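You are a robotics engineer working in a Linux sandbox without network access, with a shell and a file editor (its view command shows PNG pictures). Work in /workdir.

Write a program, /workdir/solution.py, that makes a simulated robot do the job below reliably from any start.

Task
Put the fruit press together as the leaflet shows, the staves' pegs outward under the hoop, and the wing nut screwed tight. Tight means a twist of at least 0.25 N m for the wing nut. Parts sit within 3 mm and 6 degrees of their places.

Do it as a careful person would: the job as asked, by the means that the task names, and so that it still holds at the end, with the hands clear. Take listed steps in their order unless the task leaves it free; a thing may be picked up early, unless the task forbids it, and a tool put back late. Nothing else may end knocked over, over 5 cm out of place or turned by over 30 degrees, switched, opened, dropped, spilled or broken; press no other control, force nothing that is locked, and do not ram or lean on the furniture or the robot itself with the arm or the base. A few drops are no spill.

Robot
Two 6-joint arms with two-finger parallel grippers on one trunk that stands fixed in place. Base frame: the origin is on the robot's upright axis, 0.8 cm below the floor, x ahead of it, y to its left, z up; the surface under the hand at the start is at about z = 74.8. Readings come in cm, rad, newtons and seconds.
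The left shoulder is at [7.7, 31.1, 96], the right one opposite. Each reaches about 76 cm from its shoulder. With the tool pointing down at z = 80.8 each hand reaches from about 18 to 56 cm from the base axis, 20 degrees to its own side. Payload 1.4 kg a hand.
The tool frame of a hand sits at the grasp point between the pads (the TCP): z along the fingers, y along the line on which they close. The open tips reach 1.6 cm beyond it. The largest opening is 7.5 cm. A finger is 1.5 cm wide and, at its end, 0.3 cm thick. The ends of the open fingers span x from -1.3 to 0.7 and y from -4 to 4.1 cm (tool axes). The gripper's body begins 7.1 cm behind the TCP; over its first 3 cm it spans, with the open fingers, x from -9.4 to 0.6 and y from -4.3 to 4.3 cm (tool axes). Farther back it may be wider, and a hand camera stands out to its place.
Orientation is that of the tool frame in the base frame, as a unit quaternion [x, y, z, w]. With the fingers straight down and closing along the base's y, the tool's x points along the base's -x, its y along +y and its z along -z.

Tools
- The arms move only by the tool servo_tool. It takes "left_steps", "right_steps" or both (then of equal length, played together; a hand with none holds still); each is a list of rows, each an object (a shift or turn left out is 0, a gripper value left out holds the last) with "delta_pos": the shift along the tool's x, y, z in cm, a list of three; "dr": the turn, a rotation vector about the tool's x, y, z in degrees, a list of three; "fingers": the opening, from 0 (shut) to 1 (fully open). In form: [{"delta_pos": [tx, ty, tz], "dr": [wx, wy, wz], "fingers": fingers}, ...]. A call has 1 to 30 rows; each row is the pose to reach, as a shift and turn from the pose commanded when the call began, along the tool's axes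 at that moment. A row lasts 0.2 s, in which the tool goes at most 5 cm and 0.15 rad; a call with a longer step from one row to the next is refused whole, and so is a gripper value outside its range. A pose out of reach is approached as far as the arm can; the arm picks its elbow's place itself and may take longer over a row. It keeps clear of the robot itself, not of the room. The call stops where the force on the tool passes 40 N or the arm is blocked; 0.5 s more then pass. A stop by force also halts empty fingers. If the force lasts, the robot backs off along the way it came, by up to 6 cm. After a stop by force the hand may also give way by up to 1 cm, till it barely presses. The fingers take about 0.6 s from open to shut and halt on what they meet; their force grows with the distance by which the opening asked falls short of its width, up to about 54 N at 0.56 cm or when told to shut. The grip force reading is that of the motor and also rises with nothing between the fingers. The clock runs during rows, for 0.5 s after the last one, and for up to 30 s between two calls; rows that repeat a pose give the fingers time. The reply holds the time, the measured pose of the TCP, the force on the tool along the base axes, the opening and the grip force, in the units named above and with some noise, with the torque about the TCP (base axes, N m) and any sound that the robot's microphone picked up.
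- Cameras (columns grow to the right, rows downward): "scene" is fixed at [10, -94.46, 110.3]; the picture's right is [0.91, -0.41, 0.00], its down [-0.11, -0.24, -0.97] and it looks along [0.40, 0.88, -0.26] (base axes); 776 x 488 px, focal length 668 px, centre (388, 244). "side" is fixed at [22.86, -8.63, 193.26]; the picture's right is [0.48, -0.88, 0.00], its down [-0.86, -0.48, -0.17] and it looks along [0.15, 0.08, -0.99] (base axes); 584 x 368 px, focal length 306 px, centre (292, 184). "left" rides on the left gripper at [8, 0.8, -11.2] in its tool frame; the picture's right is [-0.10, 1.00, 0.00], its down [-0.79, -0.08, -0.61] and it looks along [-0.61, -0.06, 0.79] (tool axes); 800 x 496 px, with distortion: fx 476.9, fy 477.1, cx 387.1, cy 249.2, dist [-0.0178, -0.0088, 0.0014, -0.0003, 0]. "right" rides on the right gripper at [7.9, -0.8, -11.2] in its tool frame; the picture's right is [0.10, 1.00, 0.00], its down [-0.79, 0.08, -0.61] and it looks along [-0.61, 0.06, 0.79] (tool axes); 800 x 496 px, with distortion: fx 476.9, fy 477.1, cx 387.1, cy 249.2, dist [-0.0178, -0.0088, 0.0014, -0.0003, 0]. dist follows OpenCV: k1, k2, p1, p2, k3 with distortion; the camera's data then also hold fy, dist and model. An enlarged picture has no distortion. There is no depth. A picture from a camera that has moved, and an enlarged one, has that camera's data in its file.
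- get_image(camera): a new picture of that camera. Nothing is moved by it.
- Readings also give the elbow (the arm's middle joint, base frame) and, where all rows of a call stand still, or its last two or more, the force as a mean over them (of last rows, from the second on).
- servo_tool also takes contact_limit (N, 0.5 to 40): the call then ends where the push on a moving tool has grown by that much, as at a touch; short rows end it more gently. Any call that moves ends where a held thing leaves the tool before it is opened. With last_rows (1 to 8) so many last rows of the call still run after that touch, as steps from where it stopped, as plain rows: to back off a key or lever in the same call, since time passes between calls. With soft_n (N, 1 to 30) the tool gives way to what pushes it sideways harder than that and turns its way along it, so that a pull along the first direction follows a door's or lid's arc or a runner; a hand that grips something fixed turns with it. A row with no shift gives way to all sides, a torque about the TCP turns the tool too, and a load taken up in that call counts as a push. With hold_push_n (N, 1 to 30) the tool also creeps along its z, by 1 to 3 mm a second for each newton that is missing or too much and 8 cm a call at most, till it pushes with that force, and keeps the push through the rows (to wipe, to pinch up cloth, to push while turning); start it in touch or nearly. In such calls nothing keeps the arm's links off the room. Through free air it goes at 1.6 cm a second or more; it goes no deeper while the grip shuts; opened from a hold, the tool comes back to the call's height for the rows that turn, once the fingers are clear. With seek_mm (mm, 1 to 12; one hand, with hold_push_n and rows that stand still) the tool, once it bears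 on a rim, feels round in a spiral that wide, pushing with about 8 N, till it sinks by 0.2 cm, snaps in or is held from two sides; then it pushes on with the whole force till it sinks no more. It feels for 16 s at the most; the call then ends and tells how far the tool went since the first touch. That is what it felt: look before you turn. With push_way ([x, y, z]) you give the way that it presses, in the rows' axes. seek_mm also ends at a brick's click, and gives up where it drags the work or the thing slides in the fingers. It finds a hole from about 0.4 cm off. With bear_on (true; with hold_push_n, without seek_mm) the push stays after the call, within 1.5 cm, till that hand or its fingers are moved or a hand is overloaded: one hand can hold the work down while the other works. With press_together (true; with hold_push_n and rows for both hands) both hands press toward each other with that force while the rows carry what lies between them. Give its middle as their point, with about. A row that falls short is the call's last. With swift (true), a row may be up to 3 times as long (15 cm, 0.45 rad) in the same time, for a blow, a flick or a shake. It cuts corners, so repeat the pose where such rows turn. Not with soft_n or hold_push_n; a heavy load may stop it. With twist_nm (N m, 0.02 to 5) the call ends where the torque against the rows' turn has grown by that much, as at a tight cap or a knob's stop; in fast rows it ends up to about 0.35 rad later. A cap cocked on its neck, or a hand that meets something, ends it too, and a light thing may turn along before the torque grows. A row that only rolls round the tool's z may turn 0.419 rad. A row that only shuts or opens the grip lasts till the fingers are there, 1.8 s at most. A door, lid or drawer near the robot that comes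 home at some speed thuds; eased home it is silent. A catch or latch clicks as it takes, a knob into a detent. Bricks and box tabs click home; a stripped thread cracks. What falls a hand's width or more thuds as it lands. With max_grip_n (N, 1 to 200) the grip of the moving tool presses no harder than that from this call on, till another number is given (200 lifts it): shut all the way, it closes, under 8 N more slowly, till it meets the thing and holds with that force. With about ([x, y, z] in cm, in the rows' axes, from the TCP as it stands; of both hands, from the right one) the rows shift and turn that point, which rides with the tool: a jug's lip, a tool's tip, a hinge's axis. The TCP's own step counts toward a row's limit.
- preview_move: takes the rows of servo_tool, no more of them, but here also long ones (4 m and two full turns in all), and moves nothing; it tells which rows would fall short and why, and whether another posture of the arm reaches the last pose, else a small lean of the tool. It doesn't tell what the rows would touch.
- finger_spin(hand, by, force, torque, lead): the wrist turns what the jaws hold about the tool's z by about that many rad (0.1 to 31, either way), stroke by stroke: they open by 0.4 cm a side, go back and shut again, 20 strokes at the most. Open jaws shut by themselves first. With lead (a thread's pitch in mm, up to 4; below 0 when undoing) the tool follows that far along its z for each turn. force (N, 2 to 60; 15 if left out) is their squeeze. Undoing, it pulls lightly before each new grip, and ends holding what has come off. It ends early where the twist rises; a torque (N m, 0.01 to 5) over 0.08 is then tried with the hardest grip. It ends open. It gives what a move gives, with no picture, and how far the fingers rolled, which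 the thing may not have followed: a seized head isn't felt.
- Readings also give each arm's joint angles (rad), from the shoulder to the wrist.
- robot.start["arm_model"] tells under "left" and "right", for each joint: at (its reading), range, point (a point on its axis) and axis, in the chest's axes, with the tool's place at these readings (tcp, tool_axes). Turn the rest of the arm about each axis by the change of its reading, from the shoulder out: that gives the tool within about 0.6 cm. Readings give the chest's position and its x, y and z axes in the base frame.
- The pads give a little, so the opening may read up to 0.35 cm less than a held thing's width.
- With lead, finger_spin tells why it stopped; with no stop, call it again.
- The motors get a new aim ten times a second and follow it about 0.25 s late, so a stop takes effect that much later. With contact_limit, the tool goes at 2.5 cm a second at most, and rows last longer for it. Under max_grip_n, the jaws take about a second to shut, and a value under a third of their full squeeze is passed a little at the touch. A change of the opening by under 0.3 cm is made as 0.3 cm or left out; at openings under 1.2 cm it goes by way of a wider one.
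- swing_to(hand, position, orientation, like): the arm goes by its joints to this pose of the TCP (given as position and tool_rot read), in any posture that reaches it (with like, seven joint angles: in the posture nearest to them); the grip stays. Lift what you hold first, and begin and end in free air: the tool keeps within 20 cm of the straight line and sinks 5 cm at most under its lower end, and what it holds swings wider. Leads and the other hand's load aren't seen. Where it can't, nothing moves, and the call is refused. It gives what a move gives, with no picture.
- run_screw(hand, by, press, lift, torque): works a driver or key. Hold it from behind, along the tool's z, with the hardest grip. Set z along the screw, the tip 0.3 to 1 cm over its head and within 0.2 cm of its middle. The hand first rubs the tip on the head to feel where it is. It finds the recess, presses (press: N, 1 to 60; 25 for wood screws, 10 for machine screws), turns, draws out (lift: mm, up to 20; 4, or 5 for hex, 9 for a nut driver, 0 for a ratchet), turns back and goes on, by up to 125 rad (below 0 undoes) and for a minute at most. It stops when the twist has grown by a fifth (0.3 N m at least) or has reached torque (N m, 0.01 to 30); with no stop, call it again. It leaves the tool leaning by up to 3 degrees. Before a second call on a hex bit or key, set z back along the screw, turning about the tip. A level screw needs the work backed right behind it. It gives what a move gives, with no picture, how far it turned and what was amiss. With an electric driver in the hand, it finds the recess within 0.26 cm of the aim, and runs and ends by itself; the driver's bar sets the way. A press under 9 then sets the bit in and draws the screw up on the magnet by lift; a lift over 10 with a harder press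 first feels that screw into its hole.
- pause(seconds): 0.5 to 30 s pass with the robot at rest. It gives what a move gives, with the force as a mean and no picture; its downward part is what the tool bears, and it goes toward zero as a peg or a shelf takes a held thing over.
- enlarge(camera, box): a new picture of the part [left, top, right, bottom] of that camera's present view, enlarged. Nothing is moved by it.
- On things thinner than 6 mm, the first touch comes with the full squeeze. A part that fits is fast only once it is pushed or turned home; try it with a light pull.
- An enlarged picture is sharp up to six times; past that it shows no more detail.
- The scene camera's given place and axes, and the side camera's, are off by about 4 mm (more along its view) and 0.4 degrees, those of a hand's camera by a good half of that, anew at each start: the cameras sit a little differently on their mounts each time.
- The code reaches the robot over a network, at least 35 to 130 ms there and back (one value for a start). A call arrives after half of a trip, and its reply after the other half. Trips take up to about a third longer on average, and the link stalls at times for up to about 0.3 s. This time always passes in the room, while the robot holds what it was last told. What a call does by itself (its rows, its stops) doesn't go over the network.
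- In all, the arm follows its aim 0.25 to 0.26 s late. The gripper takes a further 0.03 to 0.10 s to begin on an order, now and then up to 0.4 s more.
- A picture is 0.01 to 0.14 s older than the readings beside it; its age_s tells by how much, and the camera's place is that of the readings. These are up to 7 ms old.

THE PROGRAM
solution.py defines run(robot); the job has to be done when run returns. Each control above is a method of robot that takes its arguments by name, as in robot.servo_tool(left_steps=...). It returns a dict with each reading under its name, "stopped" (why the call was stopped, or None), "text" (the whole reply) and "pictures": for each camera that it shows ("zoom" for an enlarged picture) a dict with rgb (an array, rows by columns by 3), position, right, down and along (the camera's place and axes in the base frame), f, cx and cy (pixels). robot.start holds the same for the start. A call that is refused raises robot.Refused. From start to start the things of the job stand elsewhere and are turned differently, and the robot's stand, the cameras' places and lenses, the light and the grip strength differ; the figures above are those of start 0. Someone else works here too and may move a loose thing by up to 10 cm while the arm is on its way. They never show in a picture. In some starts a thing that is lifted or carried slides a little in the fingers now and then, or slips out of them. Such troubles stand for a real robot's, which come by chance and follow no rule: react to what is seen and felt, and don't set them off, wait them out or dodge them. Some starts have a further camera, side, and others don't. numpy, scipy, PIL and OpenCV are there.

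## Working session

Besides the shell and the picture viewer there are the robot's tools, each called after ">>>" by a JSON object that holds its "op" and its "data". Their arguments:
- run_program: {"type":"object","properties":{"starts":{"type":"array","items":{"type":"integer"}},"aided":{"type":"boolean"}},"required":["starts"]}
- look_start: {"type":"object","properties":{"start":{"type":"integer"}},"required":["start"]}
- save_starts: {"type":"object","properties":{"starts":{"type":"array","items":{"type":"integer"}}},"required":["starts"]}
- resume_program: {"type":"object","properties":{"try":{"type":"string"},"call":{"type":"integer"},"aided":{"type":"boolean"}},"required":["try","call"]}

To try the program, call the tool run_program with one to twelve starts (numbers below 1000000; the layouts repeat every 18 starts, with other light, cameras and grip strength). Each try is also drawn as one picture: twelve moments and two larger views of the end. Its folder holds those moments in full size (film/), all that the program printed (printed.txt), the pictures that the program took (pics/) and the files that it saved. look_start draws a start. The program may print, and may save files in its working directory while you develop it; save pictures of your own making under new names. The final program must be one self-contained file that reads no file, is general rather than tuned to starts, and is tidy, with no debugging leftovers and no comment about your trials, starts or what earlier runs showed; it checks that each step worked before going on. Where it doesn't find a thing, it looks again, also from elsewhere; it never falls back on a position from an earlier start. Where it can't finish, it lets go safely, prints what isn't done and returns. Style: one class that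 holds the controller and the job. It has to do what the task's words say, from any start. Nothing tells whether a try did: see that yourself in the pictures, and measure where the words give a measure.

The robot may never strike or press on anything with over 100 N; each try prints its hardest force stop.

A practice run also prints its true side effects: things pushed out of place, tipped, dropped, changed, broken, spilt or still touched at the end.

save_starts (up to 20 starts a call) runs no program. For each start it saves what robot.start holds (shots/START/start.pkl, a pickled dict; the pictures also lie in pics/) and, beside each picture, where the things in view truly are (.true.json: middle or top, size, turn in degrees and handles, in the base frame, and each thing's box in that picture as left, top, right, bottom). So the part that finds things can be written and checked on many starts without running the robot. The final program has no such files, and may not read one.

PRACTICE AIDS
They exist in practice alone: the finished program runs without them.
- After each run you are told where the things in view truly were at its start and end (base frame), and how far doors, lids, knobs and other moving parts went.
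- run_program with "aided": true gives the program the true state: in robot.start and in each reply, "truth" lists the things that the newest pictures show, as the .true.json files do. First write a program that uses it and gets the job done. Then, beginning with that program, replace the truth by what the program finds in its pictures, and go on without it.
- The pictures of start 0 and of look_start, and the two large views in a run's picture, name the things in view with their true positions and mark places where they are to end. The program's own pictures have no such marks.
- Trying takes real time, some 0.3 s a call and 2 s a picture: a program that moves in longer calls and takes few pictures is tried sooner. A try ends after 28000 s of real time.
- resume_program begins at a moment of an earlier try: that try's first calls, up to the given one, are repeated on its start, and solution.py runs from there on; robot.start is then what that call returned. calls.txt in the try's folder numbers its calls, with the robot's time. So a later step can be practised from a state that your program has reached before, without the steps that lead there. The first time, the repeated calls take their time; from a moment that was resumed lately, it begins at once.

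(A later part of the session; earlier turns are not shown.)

```bash
cd /workdir && cat src/e_arm.py src/f_state.py
```

```text
# ---------------------------------------------------------------- arms

JOINTS = [0, 1, 3, 4, 5, 6]
FINGER_FRONT = 0.64
# Cuts through a finger: the tool's z, the x of the finger's back edge, and its thickness.
FINGER = np.array([(-6.3, -9.3, 2.23), (-5.6, -9.2, 2.42), (-4.6, -5.4, 2.06),
                   (-1.0, -2.79, 0.59), (1.2, -1.3, 0.24), (1.72, -0.61, 0.24)])
FULL_GAP = 7.5
HAND_CORNERS = np.array([(x, side * y, z, 1) for side in (-1, 1) for x, y, z in (
    (0.6, 0, 1.6), (-1, 0, 1.5), (0.6, 4.5, -5.8), (-9.4, 4.5, -5.6), (10, 1.5, -12))])
TRUNK = (-10, 17), both(45), (-17.5, -10.5)


def make_chain(model):
    """The joints of an arm in the chest's axes, and the rods that stand for its links."""
    points, axes = np.array(model["point"])[JOINTS], unit(np.array(model["axis"])[JOINTS])
    tool = pose(model["tcp"], Rotation.from_matrix(np.array(model["tool_axes"]).T).as_matrix())
    twists = np.zeros((6, 4, 4))
    for twist, point, axis in zip(twists, points, axes):
        twist[:3, :3], twist[:3, 3] = crossing(axis), np.cross(point, axis)
    wrist = points[5] + axes[5] * (axes[5] @ (points[4] - points[5]))
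    crook = points[2] + rot(-0.55 * axes[2]) @ unit(points[3] - points[2]) * 8
    rods = [(0, points[0] - UP * 4, points[1], 5.0), (1, points[1], points[2], 4.5),
            (2, points[2], crook, 4.5), (2, crook, points[3], 3.8),
            (3, points[3], points[4], 3.5), (3, wrist, 1.6 * points[4] - 0.6 * wrist, 3.6)]
    rods += [(5, apply(tool, start), apply(tool, end), radius) for start, end, radius in (
        ((-4.4, 0, -16), (-4.4, 0, -10), 3.6), ((-1, 0, -11.7), (7, 0, -11.7), 1.2),
        ((8.8, -0.8, -12.2), (8.8, 0.8, -12.2), 1.8))]
    return SimpleNamespace(points=points, axes=axes, tool=tool, twists=twists, wrist=wrist, rods=rods,
                           at=np.array(model["at"])[JOINTS], limits=np.array(model["range"])[JOINTS])


def link_moves(chain, joints):
    """How each link has moved from where the chain has it; for any number of postures."""
    angles = (joints - chain.at)[..., None, None]
    moves = np.eye(4) + np.sin(angles) * chain.twists \
        + (1 - np.cos(angles)) * (chain.twists @ chain.twists)
    for k in range(1, 6):
        moves[..., k, :, :] = moves[..., k - 1, :, :] @ moves[..., k, :, :]
    return moves


def forward(chain, joints):
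    return link_moves(chain, joints)[..., 5, :, :] @ chain.tool


def moved(moves, points):
    return np.einsum("...ij,...j->...i", moves[..., :3, :3], points) + moves[..., :3, 3]


def joint_lines(chain, moves):
    return moved(moves, chain.points), np.einsum("...ij,...j->...i", moves[..., :3, :3], chain.axes)


def jacobian(chain, joints):
    """The tool's step for a turn of each joint."""
    moves = link_moves(chain, joints)
    points, axes = joint_lines(chain, moves)
    return np.c_[np.cross(axes, apply(moves[5], chain.tool[:3, 3]) - points), axes].T


def weight_torques(chain, joints, weights=None):
    """Joint torques (N m) from weights (link, kg, point); by default from the arm's own."""
    if weights is None:
        middles = (chain.points[1:] + chain.points[:-1]) / 2
        weights = [(1, 1.47, middles[1]), (2, 0.98, middles[2]), (3, 0.47, middles[3]),
                   (4, 0.4, chain.points[5]), (5, 0.7, apply(chain.tool, (-4.4, 0, -10)))]
    moves = link_moves(chain, joints)
    points, axes = joint_lines(chain, moves)
    return sum(-0.0981 * mass * (np.arange(6) <= link)
               * np.cross(axes, moved(moves[..., [link], :, :], point) - points)[..., 2]
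               for link, mass, point in weights)


def angle_about(axis, start, end):
    """The angle about an axis that takes one vector to another."""
    along = (axis * start).sum(-1) * (axis * end).sum(-1)
    return np.arctan2((axis * np.cross(start, end)).sum(-1), (start * end).sum(-1) - along)


def turned(vectors, axis, angles):
    along = axis * (vectors @ axis)[..., None]
    return along + np.cos(angles)[..., None] * (vectors - along) \
        + np.sin(angles)[..., None] * np.cross(axis, vectors)


def backward(chain, tools):
    """The joint angles for any number of tool poses, whether within the limits or not."""
    points, axes, hinge = chain.points, chain.axes, chain.axes[1]
    move = tools @ inverse(chain.tool)
    wrist = moved(move, chain.wrist) - points[0]
    swing = angle_about(axes[0], chain.wrist - points[0], wrist)
    wrist, fifth, sixth = (turned(vector, axes[0], -swing) for vector in (
        wrist, move[..., :3, :3] @ axes[4], move[..., :3, :3] @ axes[5]))
    across = unit(np.cross(hinge, sixth)) * np.sign(axes[4] @ np.cross(hinge, axes[5]))
    pitch = angle_about(hinge, axes[4], across)
    reach = wrist + points[0] - points[1] - turned(chain.wrist - points[3], hinge, pitch)
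    upper, fore = points[2] - points[1], points[3] - points[2]
    cosine = (length(reach) ** 2 - upper @ upper - fore @ fore) / (2 * length(upper) * length(fore))
    elbow = np.arccos(np.clip(cosine, -1, 1)) - angle_about(hinge, upper, fore)
    shoulder = angle_about(hinge, upper + turned(fore, hinge, elbow), reach)
    return chain.at + np.stack([swing, shoulder, elbow, pitch - shoulder - elbow,
                                angle_about(across, turned(axes[5], hinge, pitch), sixth),
                                angle_about(sixth, across, fifth)], -1)


def slack(chain, joints):
    """How far postures are from the joints' limits, a straight elbow and the robot's body."""
    room = np.minimum(joints - chain.limits[:, 0], chain.limits[:, 1] - joints).min(-1)
    room = np.minimum(room, np.minimum((joints[..., 2] - 0.5) / 2, 2.78 - joints[..., 2]))
    close = (room > 0) & (joints[..., 2] > 1.3)
    corners = (forward(chain, joints[close]) @ HAND_CORNERS.T).swapaxes(-1, -2)[..., :3]
    shoulder = distance_to([column(0, (-8, 8))], corners - chain.points[0])
    body = np.minimum(distance_to([block(*TRUNK)], corners) - 0.7, shoulder - 8)
    room[close] = np.minimum(room[close], body.min(-1) / 12)
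    return room


def gripper_shape(gap, side):
    inner = gap / 2 + 0.06
    solids = [loft([[(back, k * inner, z), (FINGER_FRONT, k * inner, z),
                     (FINGER_FRONT, k * (inner + thick), z), (back, k * (inner + thick), z)]
                    for z, back, thick in FINGER], BLACK) for k in (-1, 1)]
    solids += [box((-9.4, 0.1), both(4.3), (-9, -7.6), BLACK),
               box((-0.6, FINGER_FRONT), (-side * (inner + 2), side * (3.39 - inner)),
                   (-7.1, -6.35), BLACK)]
    return make_shape(solids, 0.12)


def finger_balls():
    """Balls (x, y, z, radius) that fill a finger whose pad is at y = 0."""
    balls = []
    for z in (1.5, 1.1, 0.6, 0, -0.7, -1.5, -2.4, -3.5, -4.7, -6):
        back, thick = (np.interp(z, FINGER[:, 0], FINGER[:, k]) for k in (1, 2))
        radius = thick / 2 + 0.03
        count = int((FINGER_FRONT - back) / (thick + 0.5)) + 2
        balls += [(x, radius, z, radius)
                  for x in np.linspace(back + 0.7 * radius, FINGER_FRONT - 0.7 * radius, count)]
    return np.array(balls)


FINGER_BALLS = finger_balls()
PALM_BALLS = [(x, y, -8.2, 1.7) for x in (-8.2, -4.4, -0.6) for y in (-3.2, -1.1, 1.1, 3.2)]


def arm_balls(chain, joints, gap, carried):
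    """Middles and radii of balls that fill an arm, in the chest's axes, for a list of postures."""
    finger = FINGER_BALLS + (0, gap / 2, 0, 0)
    hand = np.vstack([finger, finger * (1, -1, 1, 1), PALM_BALLS])
    if carried is not None:
        hand = np.vstack([hand, np.pad(carried, ((0, 0), (0, 1)))])
    groups = [(5, apply(chain.tool, hand[:, :3]), hand[:, 3])]
    for link, start, end, radius in chain.rods[1:]:
        count = int(length(end - start) / radius) + 2
        groups.append((link, np.linspace(start, end, count), np.full(count, radius)))
    moves = link_moves(chain, joints).swapaxes(-1, -2)
    middles = [points @ moves[:, link, :3, :3] + moves[:, link, 3:, :3] for link, points, _ in groups]
    return np.concatenate(middles, 1), np.concatenate([radii for _, _, radii in groups])


def along(path, stations):
    """Points of a path at fractional indices."""
    return np.stack([np.interp(stations, np.arange(len(path)), track) for track in path.T], -1)


def straight(frames):
    """Poses on straight lines through frames, without the first."""
    poses = []
    for start, end in zip(frames, frames[1:]):
        step = difference(end, start)
        count = int(length(step[:3]) / 1.5 + length(step[3:]) / 0.15) + 1
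        poses += [nudged(start, step * (k + 1) / count) for k in range(count)]
    return np.array(poses)


def row_counts(tools):
    """How many rows the tool needs from each pose to the next."""
    distance, angle = apart(tools[..., 1:, :, :], tools[..., :-1, :, :])
    return np.maximum(distance / 4.5, angle / 0.14)


def paced(chain, commands, pace, rest):
    """Rows along commands that speed up to pace, slow down and then rest."""
    gone = np.r_[0, np.cumsum(row_counts(forward(chain, commands)) + 1e-9)]
    speeds = [1]
    while pace * sum(speeds) < gone[-1] or len(speeds) < 2:
        ramp = np.arange(1, len(speeds) + 2)
        speeds = np.minimum(np.minimum(ramp / 1.5, (ramp[::-1] - 0.5) / 3), 1)
    times = np.r_[np.cumsum(speeds) / sum(speeds), np.ones(rest)] * gone[-1]
    return along(commands, np.interp(times, gone, np.arange(len(gone))))


# ---------------------------------------------------------------- the job

TABLE_HEIGHT = 74.3
FRICTION = np.array([0.009, 0.023, 0.015, 0.020, 0.009, 0.014])
STIFFNESS = np.array([80, 80, 80, 10, 10, 10])
PLAY = np.array([1, 1.5, 2, 3, 3, 3]) * 1e-3
FOUND = 0.5
HOVER = 4.5
FIRST_SPACE = np.array([(-99, -60, 10), (45, 60, 199)])
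CARRY_COST = 4
SHIFT = np.array([0.3, 0.3, 0.03, 0.005, 0.005, 0.05])
SLIDE = np.array([0.2, 0.02, 0.2, 0.003, 0.05, 0.003])
DROP = np.array([0.15, 0.15, 0.2, 0.03, 0.03, 0.03])


def seats_for(kind, frames, depth, entry=(0, 0, 0)):
    """Places in the pan. A part goes down so deep into its seat and comes from entry's side."""
    return [SimpleNamespace(kind=kind, local=frame, depth=depth, entry=entry) for frame in frames]


def round_spindle(count, position):
    return [turn(angle) @ pose(position) for angle in circle(count)]


HOOP_SEATS = seats_for(HOOP, [pose(10.88 * UP)], 2.9)
LEAFLET_STEPS = [
    seats_for(PLATE, round_spindle(2, PLATE_MIDDLE + FLOOR * UP), 1.4, (0, 2.5, 1)),
    seats_for(BLOCK, round_spindle(2, (1.9, 0, 6.4)), 2.2, (2, 0, 1)),
    seats_for(DRILLED, [pose(10.2 * UP)], 6.6),
    seats_for(STAVE, round_spindle(8, (0, -5.84, 8)), 1.4, (0, -2.5, 1)),
    HOOP_SEATS,
    seats_for(DISC, round_spindle(12, 12.6 * UP), 3.0)]
NUT_SEATS = seats_for(NUT, round_spindle(12, 15.75 * UP), 0.75)
NUT_HOME, FIRST_STROKE, NUT_TWIST = 14.7, 0.8, 0.6


def over(frame, entry=(0, 0, 0), height=HOVER):
    """A site: the way down to a pose, which may be entered from beside (in the part's axes)."""
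    return np.array([raised(frame, height) @ pose(entry), raised(frame, height), frame])


def upright(thing):
    return (thing.pose @ thing.kind.twins)[:, 2, 2].max() > 0.95


def sliding(shift):
    return np.array([pose(part * shift) for part in np.linspace(0, 1, 7)[1:]])


def swivels(thing):
    """Pushes of a fingertip that turn a long part by one of its ends."""
    middle = thing.pose[:3, 3] * (1, 1, 0)
    outline = apply(thing.pose, thing.kind.outline) - middle
    main = np.linalg.svd(outline * (1, 1, 0))[2][0]
    for axis, angle in itertools.product((main, -main), (0.7, -0.7, 1, -1, 1.3, -1.3)):
        half, way = (outline @ axis).max(), np.cross(UP, axis) * np.sign(angle)
        end, pivot = outline[outline @ axis > half - 1.6], pose(middle - 0.5 * half * axis)
        touch = middle + (half - 0.9) * axis + ((end @ way).min() - 0.2) * way + 0.8 * end[:, 2].mean() * UP
        moves = np.array([pivot @ turn(part) @ inverse(pivot) for part in np.linspace(0, angle, 7)[1:]])
        tips = [touch - 1.8 * way, touch, *moved(moves, touch)]
        yield SimpleNamespace(tips=tips + [tips[-1] - 1.5 * unit(tips[-1] - tips[-2])],
                              moves=moves, force=np.zeros(3))


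def pulls(thing, toward):
    """Pushes of a fingertip that draw a part along: on its top, or inside the hoop."""
    for distance, swerve in itertools.product((9, 6, 3), circle(16)):
        way, touch, press = rot(swerve * UP) @ toward, thing.pose[:3, 3].copy(), 6
        touch[2] = np.percentile(apply(thing.pose, thing.kind.outline)[:, 2], 85)
        if thing.kind is HOOP:
            touch, press = touch + 5.2 * way - UP, 0
        tips = [touch + 1.5 * UP, touch, *moved(sliding(distance * way), touch)]
        yield SimpleNamespace(tips=tips + [tips[-1] + 1.5 * UP], moves=sliding(distance * way),
                              force=0.4 * press * way - press * UP)


def pressing(hoop):
    """The push of a fingertip on the hoop's higher lug."""
    touch = apply(hoop.pose, 8.2 * np.sign(hoop.pose[2, 0]) * X) + 0.8 * UP
    return SimpleNamespace(tips=[touch + height * UP for height in (2.5, 0.4, -0.2, 2.5)],
                           moves=[np.eye(4)], force=-4 * UP)


def cheapest_chain(costs, starts, goals):
    """The cheapest carries, as (site, grip) for each taking and putting, with their total cost.

    costs is by site and grip; the first sites are the starts and the next ones the goals.
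    """
    totals, layers, best = np.where(np.arange(len(costs)) < starts, 0, np.inf), [], (np.inf, [])
    for _ in range(4):
        taking = totals[:, None] + costs
        putting = taking.min(0) + costs + CARRY_COST
        layers.append((taking.argmin(0), putting.argmin(1)))
        totals = putting.min(1)
        site, steps = starts + totals[starts:starts + goals].argmin(), []
        if totals[site] < best[0]:
            best = totals[site], steps
            for sources, grips in reversed(layers):
                steps[:0] = [(sources[grips[site]], grips[site]), (site, grips[site])]
                site = steps[0][0]
    return best


class Stuck(Exception):
    """The job can't go on."""


def among(thing, things):
    return any(thing is other for other in things)


class Press:
    """The controller and the job."""

    # ------------------------------------------------------------ what is known

    def __init__(self, robot):
        self.robot, self.reply = robot, robot.start
        self.chance = np.random.default_rng(0)
        self.nodes, self.things, self.cameras = [], [], {}
        self.doubt = np.zeros((0, 0))
        self.chest = pose(robot.start["chest position"], np.array(robot.start["chest axes"]).T)
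        self.arms = [self.make_arm("left", -1), self.make_arm("right", 1)]
        for name, picture in robot.start["pictures"].items():
            if name not in self.cameras:
                self.cameras[name] = self.add(raised(camera_pose(picture), -TABLE_HEIGHT), None,
                                              [0.6] * 3 + [0.008] * 3)
        heights = [node.slot.start + 2 for node in self.nodes
                   if node.parent is None and node.local.ndim == 2]
        self.doubt[np.ix_(heights, heights)] += 0.8 ** 2
        self.trunk = SimpleNamespace(pose=self.arms[0].base.local, kind=make_kind(
            "trunk", BLACK, [box(*TRUNK, BLACK)], [block(*np.add(TRUNK, both(1)))], spacing=5))
        self.table_tones = dict.fromkeys(self.cameras, np.array([2.96, -0.15, -0.23], np.float32))
        for kind in [PAN, RACK, LEAFLET, DRILLED, HOOP, DISC, NUT] + [PLATE, BLOCK] * 2 + [STAVE] * 8:
            self.things.append(self.add(np.eye(4), None, np.ones(6), kind=kind, lost=True, fit=None,
                                        unseen=0, fumbled=0, peg=0, leeway=0.72))
        self.pan, self.table = self.things[0], np.zeros(CELLS[:2])
        self.middle = (CORNER + CELL * CELLS / 2) * (1, 1, 0)
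        self.space = self.middle + FIRST_SPACE
        self.read(robot.start)

    def make_arm(self, name, side):
        """An arm, with the ways in which it may truly stand otherwise than it reads."""
        start = self.robot.start
        chain = make_chain(start["arm_model"][name])
        arm = SimpleNamespace(
            name=name, side=side, chain=chain, joints=chain.at, command=chain.at, in_step=True,
            gap=-1.0, load=None, links=[], force=np.zeros(3), friction=np.outer((-1, 1), FRICTION),
            base=self.add(raised(self.chest, -TABLE_HEIGHT), None, [0.8, 0.5, 0.5, 0.008, 0.015, 0.008]),
            offsets=self.add(np.zeros(6), None, [0.012] * 3 + [0.045] * 3),
            flex=self.add(np.array([0, 0.04, 0.1, 0.4, 0.5, 0]) * DEG, None,
                          np.array([0.001, 0.04, 0.08, 0.3, 0.4, 0.1]) * DEG),
            play=self.add(np.zeros(6), None, PLAY))
        for link, begin, end, radius in chain.rods:
            span = -0.8 * radius, length(end - begin) + 0.8 * radius
            kind = make_kind("link", BLACK, [lathe([(radius, z) for z in span], 8, BLACK)],
                             [column(radius, span)], spacing=3)
            arm.links.append(SimpleNamespace(kind=kind, link=link,
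                                             local=facing(begin, end - begin, (0.3, 0.5, 0.8))))
        mount = inverse(self.reading(start, name)) @ camera_pose(start["pictures"][name])
        arm.camera = self.cameras[name] = self.add(mount, arm, [0.2] * 3 + [0.004] * 3)
        return arm

    def add(self, local, parent, spread, **more):
        """Adds six unknowns to the filter: a pose against a parent, or a plain vector."""
        first = len(self.doubt)
        node = SimpleNamespace(local=local, parent=parent, slot=slice(first, first + 6), **more)
        self.nodes.append(node)
        self.doubt = np.pad(self.doubt, (0, 6))
        self.loosen(node, spread)
        return node

    def loosen(self, node, spread, about=None):
        """Allows that a node has moved by about so much; it turns about a point of its parent."""
        shifts = np.diag(spread) if about is None else lever(node.local[:3, 3] - about) * spread
        self.doubt[node.slot, node.slot] += shifts @ shifts.T

    def attach(self, thing, parent, frame, spread):
        """Starts afresh on a thing: it is at frame and moves with parent."""
        self.doubt[thing.slot], self.doubt[:, thing.slot] = 0, 0
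        thing.parent, thing.unseen = parent, 0
        thing.local = frame if parent is None else inverse(parent.pose) @ frame
        self.loosen(thing, spread)
        self.locate(thing)

    def locate(self, node):
        """Works out a node's pose, and how that depends on the unknowns."""
        frame, node.slopes = np.eye(4), np.zeros((6, len(self.doubt)))
        if node.parent is not None:
            frame = node.parent.pose
            node.slopes = lever(frame[:3, :3] @ node.local[:3, 3]) @ node.parent.slopes
        node.slopes[:, node.slot] = np.kron(np.eye(2), frame[:3, :3])
        node.pose = frame @ node.local

    def bend(self, arm, joints):
        """By how much the joints truly stand beyond their readings."""
        return arm.offsets.local + arm.play.local + arm.flex.local * weight_torques(arm.chain, joints)

    def refresh(self):
        for arm in self.arms:
            self.locate(arm.base)
            base, joints = arm.base.pose, arm.joints + self.bend(arm, arm.joints)
            moves = base @ link_moves(arm.chain, joints)
            arm.pose = moves[5] @ arm.chain.tool
            for link in arm.links:
                link.pose = moves[link.link] @ link.local
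            by_joint = np.kron(np.eye(2), base[:3, :3]) @ jacobian(arm.chain, joints)
            arm.slopes = lever(arm.pose[:3, 3] - base[:3, 3]) @ arm.base.slopes
            arm.slopes[:, arm.offsets.slot] = arm.slopes[:, arm.play.slot] = by_joint
            arm.slopes[:, arm.flex.slot] = by_joint * weight_torques(arm.chain, arm.joints)
        for node in [*self.cameras.values(), *self.things]:
            self.locate(node)

    @staticmethod
    def reading(reply, name):
        return pose(reply[name + "_position"],
                    Rotation.from_quat(reply[name + "_tool_rot"]).as_matrix())

    def read(self, reply):
        """Takes over the readings of a reply."""
        self.reply = reply
        for arm in self.arms:
            joints = backward(arm.chain, inverse(self.chest) @ self.reading(reply, arm.name))
            kept, arm.joints = np.exp(-np.abs(joints - arm.joints).max() / 0.6), joints
            arm.play.local = arm.play.local * kept
            self.doubt[arm.play.slot] *= kept
            self.doubt[:, arm.play.slot] *= kept
            self.loosen(arm.play, PLAY * np.sqrt(1 - kept ** 2))
            if abs(reply[arm.name + "_width"] - arm.gap) > 0.015:
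                arm.gap = reply[arm.name + "_width"]
                arm.kind = SimpleNamespace(shape=gripper_shape(arm.gap, arm.side), size=15,
                                           blocks=[block((-9.4, 0.7), both(6), (-9, 1.7))])
        self.refresh()

    def of_kind(self, kind):
        return [thing for thing in self.things if thing.kind is kind]

    def known(self):
        """The things whose places are known."""
        return [thing for thing in self.things
                if not thing.lost and not (thing.parent is self.pan and self.pan.lost)]

    def scenery(self, *left_out):
        """All that may stand in the way, the robot included."""
        things = self.known() + [self.trunk]
        things += [body for arm in self.arms if not among(arm, left_out) for body in [arm] + arm.links]
        return [thing for thing in things if not among(thing, left_out)]

    # ------------------------------------------------------------ seeing

    def in_front_of(self, camera, *left_out):
        return self.scenery(camera.parent, *left_out) + [camera.parent] * bool(camera.parent)

    def view_of(self, name, picture):
        view = make_view(picture)
        tone = table_tone(view.image)
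        if tone is not None:
            self.table_tones[name] = tone
        return self.posed(altered(view, camera=self.cameras[name], table=self.table_tones[name],
                                  reply=self.reply))

    def posed(self, view):
        """Notes in a view where its camera and the robot's links are."""
        view.pose = view.camera.pose
        view.robot = [altered(body) for body in self.in_front_of(view.camera, *self.things)]
        return view

    def picture(self, name):
        return self.view_of(name, self.robot.get_image(camera=name)["pictures"][name])

    def close_up(self, name, point, height):
        """An enlarged view, some cm high, about a point; None where the camera can't see that."""
        whole = self.robot.start["pictures"][name]
        size = np.array(whole["rgb"].shape[1::-1])
        lens = SimpleNamespace(pose=self.cameras[name].pose, f=whole["f"], size=size,
                               centre=np.array([whole["cx"], whole["cy"]]))
        pixel, depth = project(lens, point)
        if depth < 5 or not inside(lens, pixel):
            return None
        half = size * np.clip(height * lens.f / depth / size[1], 1 / 6, 0.9) / 2
        middle = np.clip(pixel, half, size - half)
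        window = np.rint(np.r_[middle - half, middle + half]).astype(int).tolist()
        return self.view_of(name, self.robot.enlarge(camera=name, box=window)["pictures"]["zoom"])

    def draw(self, view, *left_out):
        view.pose = view.camera.pose
        return render(view, self.in_front_of(view.camera, *left_out), blank(view))

    def against(self, thing, camera):
        """The doubt about a thing's pose against a camera, and how it is tied to the unknowns."""
        slopes = thing.slopes - lever(thing.pose[:3, 3] - camera.pose[:3, 3]) @ camera.slopes
        return slopes @ self.doubt @ slopes.T + np.diag([1e-4] * 3 + [1e-7] * 3), self.doubt @ slopes.T

    def match(self, view, thing, edges):
        """Fits a thing's edges in a view, as far off as the filter allows."""
        view.pose = view.camera.pose
        doubt, ties = self.against(thing, view.camera)
        return altered(fit_edges(view, thing.pose, edges, doubt), doubt=doubt, ties=ties)

    def learn(self, fit):
        """The filter's update for a fit."""
        gain = fit.ties @ inverse(np.eye(6) + fit.information @ fit.doubt)
        change, settled = gain @ fit.pull, gain @ fit.information @ fit.ties.T
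        self.doubt -= (settled + settled.T) / 2
        for node in self.nodes:
            step = change[node.slot]
            node.local = nudged(node.local, step) if node.local.ndim == 2 else node.local + step
        self.refresh()

    def observe(self, view, last=None):
        """Learns from all that shows in a view. Each thing gets its fit, or None if it is hidden."""
        for rough in (True, True, False):
            drawing, fits = self.draw(view), []
            shown = [(thing, visible_edges(view, drawing, thing)) for thing in self.known()]
            shown.sort(key=lambda pair: (pair[0] is last, -len(pair[1].points)))
            before = self.doubt.copy()
            for thing, edges in shown:
                thing.fit = self.match(view, thing, edges) if len(edges.points) > 20 else None
                if thing.fit and thing.fit.support > FOUND:
                    self.learn(thing.fit)
                    fits.append(length(thing.fit.step[:3]) + 4 * length(thing.fit.step[3:]))
            if not rough or max(fits, default=0) < 0.5:
                break
            self.doubt += 0.15 * (before - self.doubt)
        for thing, _ in shown:
            if thing.fit and thing.fit.weight > 0.15:
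                thing.unseen = thing.unseen + 1 if thing.fit.support < 0.3 else 0
        self.posed(view)
        self.note("   fits", [(t.kind.name[:3], round(float(t.fit.support), 2), round(float(t.fit.weight), 2)) for t, _ in shown if t.fit and t.parent is None and (t is self.pan or t.fit.support < 0.5)], level=3)  # DEV
        self.debug(view)  # DEV
```

```bash
cd /workdir && cat src/i_plan.py src/j_hands.py
```

```text
    # ------------------------------------------------------------ planning a carry

    def reach_costs(self, arm, sites, grips):
        """For each site (a part's last poses on its way there) and grip, how awkward that is."""
        low = np.einsum("sj,gjc->sgc", sites[:, -1, 2], grips.tools @ HAND_CORNERS.T).min(2)
        slant = 1 + sites[:, -1, 2] @ grips.tools[:, :, 2].T
        liked = 0.36 if grips is PAN.grips else 0
        costs = np.where((low > 0) & (slant < 1.05), grips.costs + 4 * np.abs(slant - liked), np.inf)
        for frames in (inverse(arm.base.pose) @ sites).swapaxes(0, 1):
            site, grip = np.nonzero(np.isfinite(costs))
            joints = backward(arm.chain, frames[site] @ grips.tools[grip]) - arm.offsets.local
            room = slack(arm.chain, joints)
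            strain = 7 * np.maximum(0.18 - room, 0) + 0.05 * joints[:, 5] ** 2 + 0.17 * joints[:, 0] ** 2
            costs[site, grip] += np.where(room > 0.05, strain, np.inf)
        return costs

    def openings(self, arm, thing, site, tools, gap, obstacles):
        """For grips of a part at a site, the best opening of the jaws and the room that it leaves."""
        part = SimpleNamespace(kind=thing.kind, pose=site[-1])
        empty = np.array([raised(site[-1], height) for height in (0, 1.5, HOVER)])
        empty, laden = (self.postures(arm, frames[:, None] @ tools).reshape(-1, 6)
                        for frames in (empty, site))
        carrying = self.clearance(arm, laden, gap, obstacles).reshape(-1, len(tools)).min(0)
        gaps = np.minimum(gap + np.array([0.7, 1.3, 2.4]), FULL_GAP)
        rooms = np.array([self.clearance(arm, empty, opening, obstacles + [part])
                          .reshape(-1, len(tools)).min(0) for opening in gaps])
        best = (rooms + 0.03 * gaps[:, None]).argmax(0)
        return gaps[best], np.minimum(rooms.max(0), carrying)

    def crowding(self, arm, thing, site, reachable, obstacles):
        """For the grips that are in reach at a site, the cost of what stands in their way."""
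        grips, costs = thing.kind.grips, np.zeros(len(reachable))
        for gap in set(grips.gaps[reachable]):
            chosen = reachable & (grips.gaps == gap)
            room = self.openings(arm, thing, site, grips.tools[chosen], gap, obstacles)[1]
            costs[chosen] = np.where(room > 0.1, 4 * np.maximum(0.9 - room, 0) ** 2, np.inf)
        return costs

    def free_sites(self, thing, keep_off=(), rests=None):
        """Sites on the table where a part can be put down for a while, the roomiest first."""
        kind, sites = thing.kind, []
        spots = (CORNER + 3 * CELL * np.argwhere(self.table[::3, ::3, None] > 3)) * (1, 1, 0)
        room = self.table[cell_of(spots)[:2]]
        for other in [*self.scenery(thing, *self.arms), *keep_off]:
            for height in (0.5, 3):
                points = apply(inverse(other.pose), spots + height * UP)
                room = np.minimum(room, distance_to(other.kind.blocks, points))
        far = np.min([length(spots - self.foot(arm)) for arm in self.arms], 0)
        handy = 20 - 0.15 * np.abs(far - 33) - 0.3 * np.maximum(np.abs(spots[:, 1] - self.middle[1]) - 38, 0)
        for k, rest in enumerate(rests or (kind.rests[:1] if upright(thing) else kind.rests)):
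            spare = room - length(apply(rest, kind.outline)[:, :2]).max()
            worth = np.where((spare > 1.5) & (far < 50), np.minimum(spare, 6) + handy, 0)
            for _ in range(6 if k else 18):
                if worth.any():
                    spot = spots[worth.argmax()]
                    worth *= np.interp(length(spots - spot), (5.9, 6, 40), (0, 0.88, 1))
                    sites += [over(pose(spot) @ turn(angle) @ rest) for angle in circle(12)]
        return sites

    def plan(self, thing, goals, stops):
        """The first carry of the cheapest way to one of the goals, perhaps by some stops."""
        grips = thing.kind.grips
        starts = [over(thing.pose @ twin) for twin in thing.kind.twins]
        obstacles, sites = self.scenery(thing, *self.arms), np.array(starts + goals + stops)
        costs = np.stack([self.reach_costs(arm, sites, grips) for arm in self.arms], 1)
        for hand, arm in enumerate(self.arms):
            far = length(np.array(goals)[:, -1, :3, 3] - self.foot(arm))
            if np.ptp(far) < 13:
                costs[len(starts):len(starts + goals), hand] += 0.5 * (far.max() - far)[:, None]
        costs += 2 * thing.fumbled * self.chance.random(costs.shape[1:])
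        checked = set()
        while len(checked) < 160:
            total, steps = cheapest_chain(costs.reshape(len(sites), -1), len(starts), len(goals))
            steps = [(site, *divmod(choice, len(grips.gaps))) for site, choice in steps]
            unchecked = {step[:2] for step in steps} - checked
            if not unchecked:
                break
            for site, hand in unchecked:
                extra = self.crowding(self.arms[hand], thing, sites[site],
                                      np.isfinite(costs[site, hand]), obstacles)
                extra[np.isfinite(extra)] *= site < len(starts + goals)
                costs[site, hand] += extra
            checked |= unchecked
        if unchecked or not steps:
            return SimpleNamespace(cost=np.inf)
        (start, hand, grip), (end, _, _) = steps[:2]
        text = [(self.arms[h].name[0], sites[s][-1][:2, 3].round(0).tolist(), round(np.arccos(-(sites[s][-1] @ grips.tools[g])[2, 2].clip(-1, 1)) / DEG), float(grips.gaps[g])) for s, h, g in steps]  # DEV
        return SimpleNamespace(arm=self.arms[hand], thing=thing, twin=thing.kind.twins[start],
                               text=text,  # DEV
                               grip=grips.tools[grip], gap=grips.gaps[grip], site=sites[end],
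                               goal=end - len(starts) if len(steps) == 2 else None, cost=total)

    def best_carry(self, things, goals):
        """The carry that best gets one of some parts toward one of the goals."""
        carries = [self.plan(thing, goals, []) for thing in things]
        for thing in things:
            if min(carry.cost for carry in carries) > 2.5 * CARRY_COST:
                carries.append(self.plan(thing, goals, self.free_sites(thing)))
        carry = min(carries, key=lambda carry: carry.cost)
        if np.isinf(carry.cost):
            return None
        self.note("plan", carry.thing.kind.name, round(carry.cost, 1), carry.text)  # DEV
        return carry
    # ------------------------------------------------------------ handling

    def opening(self, arm, thing, grip, gap):
        return self.openings(arm, thing, over(thing.pose), grip[None], gap,
                             self.scenery(thing, *self.arms))[0][0]

    def settle(self, arm, tool, point, tolerance, tries=5):
        """Corrects the arm until a point (tool axes) is where it would be with this tool pose."""
        for _ in range(tries):
            miss = apply(arm.pose, point) - apply(tool, point)
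            self.note("   settle", miss.round(2), round(apart(arm.pose, tool)[1] / DEG, 1), level=2)  # DEV
            if length(miss * (1, 1, 0.6)) < tolerance and apart(arm.pose, tool)[1] < 0.03:
                return True
            if not self.follow(arm, self.line(arm, tool), pace=0.5):
                break
        return False

    def watch(self, arm, thing, spread, helpers=False):
        """Looks at a part that may have moved by about so much. Tells whether it was seen."""
        about = PAD if thing is arm.load else None
        self.loosen(thing, spread, about)
        names = [self.other(arm).name, "scene"] * helpers
        views = [self.picture(arm.name)] + [self.close_up(name, thing.pose[:3, 3], 24) for name in names]
        views, fits = [view for view in views if view], []
        for view in views:
            self.observe(view, thing)
            fits += [thing.fit] * bool(thing.fit)
        self.note("  watch", thing.kind.name, np.round([(f.support, f.weight) for f in fits], 2).tolist(), level=2)  # DEV
        support = sum(fit.support * fit.weight for fit in fits) / sum([1e-3] + [fit.weight for fit in fits])
        seen = support > 0.62 or self.refit(thing, views, 4 * np.array(spread), about, support)
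        if seen and thing.kind is STAVE and thing is not arm.load:
            self.check_peg(thing, views)
        return seen

    def refit(self, thing, views, spread, about, support):
        """Tries whether a thing that fits badly stands somewhat otherwise than thought."""
        shifts = np.diag(spread) if about is None else lever(thing.local[:3, 3] - about) * spread
        shifts = thing.slopes[:, thing.slot] @ shifts
        self.prepare(views, thing)
        best = try_around(thing.kind, thing.pose, views, shifts)
        self.note("  refit", thing.kind.name, round(support, 2), round(best.support, 2), (difference(best.pose, thing.pose) * [1, 1, 1, 57, 57, 57]).round(1), level=1)  # DEV
        if best.support > max(FOUND, support + 0.05):
            self.attach(thing, thing.parent, best.pose, 0.25 * spread)
            for view in views:
                self.observe(view, thing)
        return max(support, best.support) > FOUND

    def take(self, carry):
        """Takes hold of a part. Tells whether the hand has it."""
        arm, thing = carry.arm, carry.thing
        thing.local, thing.fumbled = thing.local @ carry.twin, thing.fumbled + 1
        self.refresh()
        self.park(self.other(arm))
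        if not self.approach(arm, self.postures(arm, raised(thing.pose, HOVER) @ carry.grip), gap=FULL_GAP):
            return False
        expected = thing.pose
        if not self.watch(arm, thing, SHIFT) and thing.fumbled < 3:
            thing.lost = True
            return False
        if np.dot(apart(thing.pose, expected), (1, 1.5)) > 1.7:
            return False
        tool = thing.pose @ carry.grip
        self.follow(arm, self.line(arm, raised(tool, 3.2), tool), pace=0.3,
                    gap=self.opening(arm, thing, carry.grip, carry.gap))
        self.settle(arm, tool, PAD, 0.15, 3)
        self.set_gap(arm, 0)
        self.note("  gripped", arm.gap, carry.gap, self.reply[arm.name + "_grasp_force"], level=2)  # DEV
        if abs(arm.gap + 0.1 - carry.gap) > 0.4:
            self.set_gap(arm, carry.gap + 1.5)
            self.follow(arm, self.line(arm, raised(tool, HOVER)), pace=0.4)
            self.note("MISSED", thing.kind.name, level=0)  # DEV
            thing.lost = not self.watch(arm, thing, SHIFT + DROP)
            return False
        slip = difference(inverse(tool) @ arm.pose, np.eye(4)) * (1, 0, 1, 0, 1, 0)
        self.attach(thing, arm, arm.pose @ inverse(carry.grip @ nudged(np.eye(4), slip)), np.zeros(6))
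        self.loosen(thing, [0.15, 0.08, 0.15, 0.015, 0.03, 0.02], PAD)
        arm.load, thing.fumbled = thing, 0
        return True

    def holding(self, arm, carry):
        """Tells whether the part is still in the jaws; if not, it has to be looked for."""
        if arm.load and arm.gap < carry.gap - 0.55:
            self.note("SLIPPED", arm.load.kind.name, arm.load.pose[:3, 3].round(1), level=0)  # DEV
            self.attach(arm.load, None, arm.load.pose, np.ones(6))
            arm.load.lost, arm.load = True, None
        return arm.load is not None

    def bring(self, arm, frames, **options):
        """Moves the held part through poses."""
        return self.follow(arm, self.line(arm, *(frames @ inverse(arm.load.local))), **options)

    def release(self, carry, parent):
        """Lets go, draws back and looks how the part stands."""
        arm, thing = carry.arm, carry.thing
        self.relax(arm)
        opening = self.opening(arm, thing, inverse(thing.local), carry.gap)
        self.attach(thing, parent, thing.pose, DROP / 2)
        arm.load = None
        self.set_gap(arm, opening)
        self.follow(arm, self.line(arm, raised(arm.pose, HOVER)), pace=0.35)
        for part in self.things:
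            if part.parent is parent is self.pan:
                self.loosen(part, DROP / 5)
                part.leeway = min(part.leeway + 0.07, 1.05)
        thing.lost = not self.watch(arm, thing, DROP, parent is not None)

    def fetch(self, carry):
        """Picks a part up and brings it over its site. Tells whether it is there, in the hand."""
        arm, thing = carry.arm, carry.thing
        if not self.take(carry):
            return False
        before = thing.local  # DEV
        self.follow(arm, self.line(arm, raised(arm.pose, self.lift_for(thing))), pace=0.4, rest=0)
        arrived = False
        for _ in range(4):
            if not self.holding(arm, carry):
                return False
            self.watch(arm, thing, SLIDE)
            self.note("  in hand", (difference(thing.local, before) * [1, 1, 1, 57, 57, 57]).round(2))  # DEV
            if arrived:
                break
            arrived = self.approach(arm, self.postures(arm, carry.site[0] @ inverse(thing.local)))
        if self.pan.unseen:
            self.watch(arm, thing, SLIDE / 2, helpers=True)
        if self.pan.unseen > 1:
            self.find_lost()
        elif arrived:
            return True
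        self.put_aside(arm)
        return False

    def lift_for(self, thing):
        """How far a part has to rise before it is free to travel."""
        x, y, z = (inverse(self.pan.pose) @ thing.pose)[:3, 3]
        return max(HOVER, SPINDLE_TOP + 3.5 - z) if np.hypot(x, y) < 1 else HOVER

    def in_the_way(self, thing, moves):
        """The things that a thing would come close to if it slid through these moves."""
        frames = inverse(moves @ thing.pose)[:, None]
        return [other for other in self.known() if other is not thing and other.parent is None
                and distance_to(thing.kind.blocks, moved(frames @ other.pose, other.kind.outline)).min()
                < (1.5 if other.kind.mass else 0.5)]

    def finger_path(self, arm, thing, push):
        """The postures that lead the shut fingers' tip along a push, or None."""
        away = unit((thing.pose[:3, 3] - self.foot(arm)) * (1, 1, 0))
        tips = [push.tips[0] + 5 * UP - 2 * away, *push.tips, push.tips[-1] + 5 * UP - 2 * away]
        hands = [turn(heading(away) + swerve) @ turn(np.pi - slant, Y) @ turn(roll) @ pose(-1.5 * UP)
                 for swerve in (-0.3, 0, 0.3) for slant in np.arange(0, 1.3, 0.1) for roll in circle(12)]
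        paths = self.postures(arm, np.array([[pose(tip) @ hand for tip in tips] for hand in hands]))
        options, others = [], self.scenery(thing, *self.arms)
        for path in paths[slack(arm.chain, paths).min(1) > 0.04]:
            before, after = (self.clearance(arm, path, 0, [altered(thing, pose=frame)])
                             for frame in (thing.pose, push.moves[-1] @ thing.pose))
            if min(before[:2].min(), self.clearance(arm, path, 0, others).min()) > 0.4:
                height = (self.tools(arm, path[2]) @ HAND_CORNERS[2:].T)[2].min()
                options.append((before[2] + after[-3] + 0.05 * height, path))
        return max(options, key=lambda option: option[0])[1] if options else None

    def poke(self, arm, thing, push, path):
        """Does a push along a path of postures. Tells whether the part was there for it."""
        expected = thing.pose
        self.park(self.other(arm))
        if not self.approach(arm, path[0], gap=FULL_GAP):
            return False
        thing.lost = not self.watch(arm, thing, SHIFT, thing.parent is self.pan)
        if thing.lost or apart(thing.pose, expected)[0] > 0.5:
            return False
        self.set_gap(arm, 0.1)
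        for part, force in ((path[1:3], 0), (path[2:-2], 1), (path[-2:], 0)):
            arm.force = force * push.force
            self.follow(arm, part, pace=0.2, free=False)
            self.note("  poked", (arm.pose - self.tools(arm, part[-1]))[:3, 3].round(2), self.reply[arm.name + "_contact_force"])  # DEV
        return True

    def nudge(self, thing):
        """Pushes a part that no hand can grip, so that it comes to lie better."""
        arm, expected = self.nearer_arm(thing.pose), thing.pose
        away = unit((expected[:3, 3] - self.foot(arm)) * (1, 1, 0))
        pushes = [*pulls(thing, -away)] + [*swivels(thing)] * (thing.kind is not DISC)
        pushes = [push for push in pushes if self.table[cell_of((push.moves[-1] @ expected)[:3, 3])[:2]] > 5]

        def awkwardness(push):
            frame = pose(2 * away) @ push.moves[-1] @ expected
            sites = np.array([over(frame @ twin) for twin in thing.kind.twins])
            return min(self.reach_costs(arm, sites, thing.kind.grips).min(), 9) \
                + 0.15 * abs(length(frame[:3, 3] - self.foot(arm)) - 37)

        for push in sorted(pushes, key=awkwardness):
            path = None if self.in_the_way(thing, push.moves[1:]) else self.finger_path(arm, thing, push)
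            if path is not None:
                break
        else:
            raise Stuck(f"no hand can get the {thing.kind.name} to its place")
        self.note("nudge", thing.kind.name, difference(push.moves[-1] @ expected, expected).round(1), path[2].round(2), level=0)  # DEV
        if self.poke(arm, thing, push, path):
            self.attach(thing, None, push.moves[-1] @ thing.pose, SHIFT)
            self.go_to_best(arm, *self.viewpoints(arm, thing.pose[:3, 3], (33, 39)), gap=FULL_GAP)
            thing.lost = True

    def put_down(self, carry):
        arm, goal = carry.arm, carry.site[-1]
        self.bring(arm, np.array([raised(goal, 0.8)]), pace=0.35, rest=0)
        self.bring(arm, np.array([raised(goal, -0.3)]), pace=0.15, free=False)
        self.release(carry, None)

    def put_aside(self, arm):
        """Puts what a hand holds on a free spot of the table, at worst as it hangs in the jaws."""
        thing = arm.load
        self.note("PUT ASIDE", thing.kind.name, level=0)  # DEV
        grips = SimpleNamespace(tools=inverse(thing.local)[None], costs=np.zeros(1))
        lowest = max(apply(thing.local, thing.kind.outline)[:, 2].max(), 2)
        obstacles = self.scenery(thing, *self.arms)
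        for rests in (None, [raised(FLIPS[0] @ thing.local, lowest)]):
            sites = np.reshape(self.free_sites(thing, rests=rests), (-1, 3, 4, 4))
            costs = self.reach_costs(arm, sites, grips)[:, 0]
            for site in sites[np.argsort(costs)[:np.isfinite(costs).sum()]]:
                if self.openings(arm, thing, site, grips.tools, arm.gap, obstacles)[1] > 0 \
                        and self.approach(arm, self.postures(arm, site[0] @ grips.tools[0])):
                    thing.fumbled += 1
                    self.put_down(SimpleNamespace(arm=arm, thing=thing, site=site, gap=arm.gap + 0.1))
                    return
        raise Stuck(f"there is no free way for the {thing.kind.name}")

    def nearest(self, thing, seat):
        """The pose of a part in a seat, the way round in which it now is."""
        frames = self.pan.pose @ seat.local @ thing.kind.twins
        return frames[apart(frames, thing.pose)[1].argmin()]

    def offset(self, thing, seat):
        """The step from a seat to a part, in the pan's axes."""
        return difference(*(inverse(self.pan.pose) @ [thing.pose, self.nearest(thing, seat)]))

    def press_home(self, arm, seat):
        """Pushes the held part down from the mouth of its seat. Tells how far it is short."""
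        for push in (0, 3, 6):
            arm.force = -push * UP
            self.bring(arm, raised(self.nearest(arm.load, seat), -0.35)[None], pace=0.2, free=False)
            self.note("  down", push, (self.offset(arm.load, seat) * [1, 1, 1, 57, 57, 57]).round(2), self.reply[arm.name + "_contact_force"])  # DEV
            short = self.offset(arm.load, seat)[2]
            if short < 0.2:
                break
        arm.force = np.zeros(3)
        return short

    def insert(self, carry, seat):
        """Lowers the held part into its seat, anew where it lands on a rim. Tells if it is in."""
        arm, thing = carry.arm, carry.thing
        aim = np.zeros(3)

        def at(height):
            return self.pan.pose @ pose(aim + height * UP) @ seat.local

        site = self.site_of(seat, self.pan.pose)
        self.bring(arm, np.array([site[1], at(seat.depth + 0.6)]), pace=0.3)
        for attempt in range(10):
            if not self.holding(arm, carry):
                return False
            self.watch(arm, thing, SLIDE / 2, helpers=True)
            if attempt:
                self.bring(arm, np.array([at(seat.depth + 0.9)]), pace=0.3)
            tip = apply(thing.local, -UP * thing.kind.rests[0][2, 3])
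            self.settle(arm, at(seat.depth + 0.4) @ inverse(thing.local), tip, 0.08, 4)
            hover = self.offset(thing, seat)  # DEV
            self.bring(arm, np.array([at(seat.depth - 0.9)]), pace=0.12, free=False)
            miss = self.offset(thing, seat)[:3]
            self.note("  try", attempt, "aim", aim[:2].round(2), "hover", hover[:3].round(2), "->", (self.offset(thing, seat) * [1, 1, 1, 57, 57, 57]).round(2), self.reply[arm.name + "_contact_force"])  # DEV
            if miss[2] < seat.depth - 0.4 and self.press_home(arm, seat) < (1.9 if seat.kind is HOOP else 0.3):
                return True
            aim = (0.4 * (aim - miss) + 0.015 * attempt * self.chance.normal(size=3)) * (1, 1, 0)
        self.bring(arm, site[1::-1], pace=0.3)
        if self.holding(arm, carry):
            self.put_aside(arm)
        return False
```

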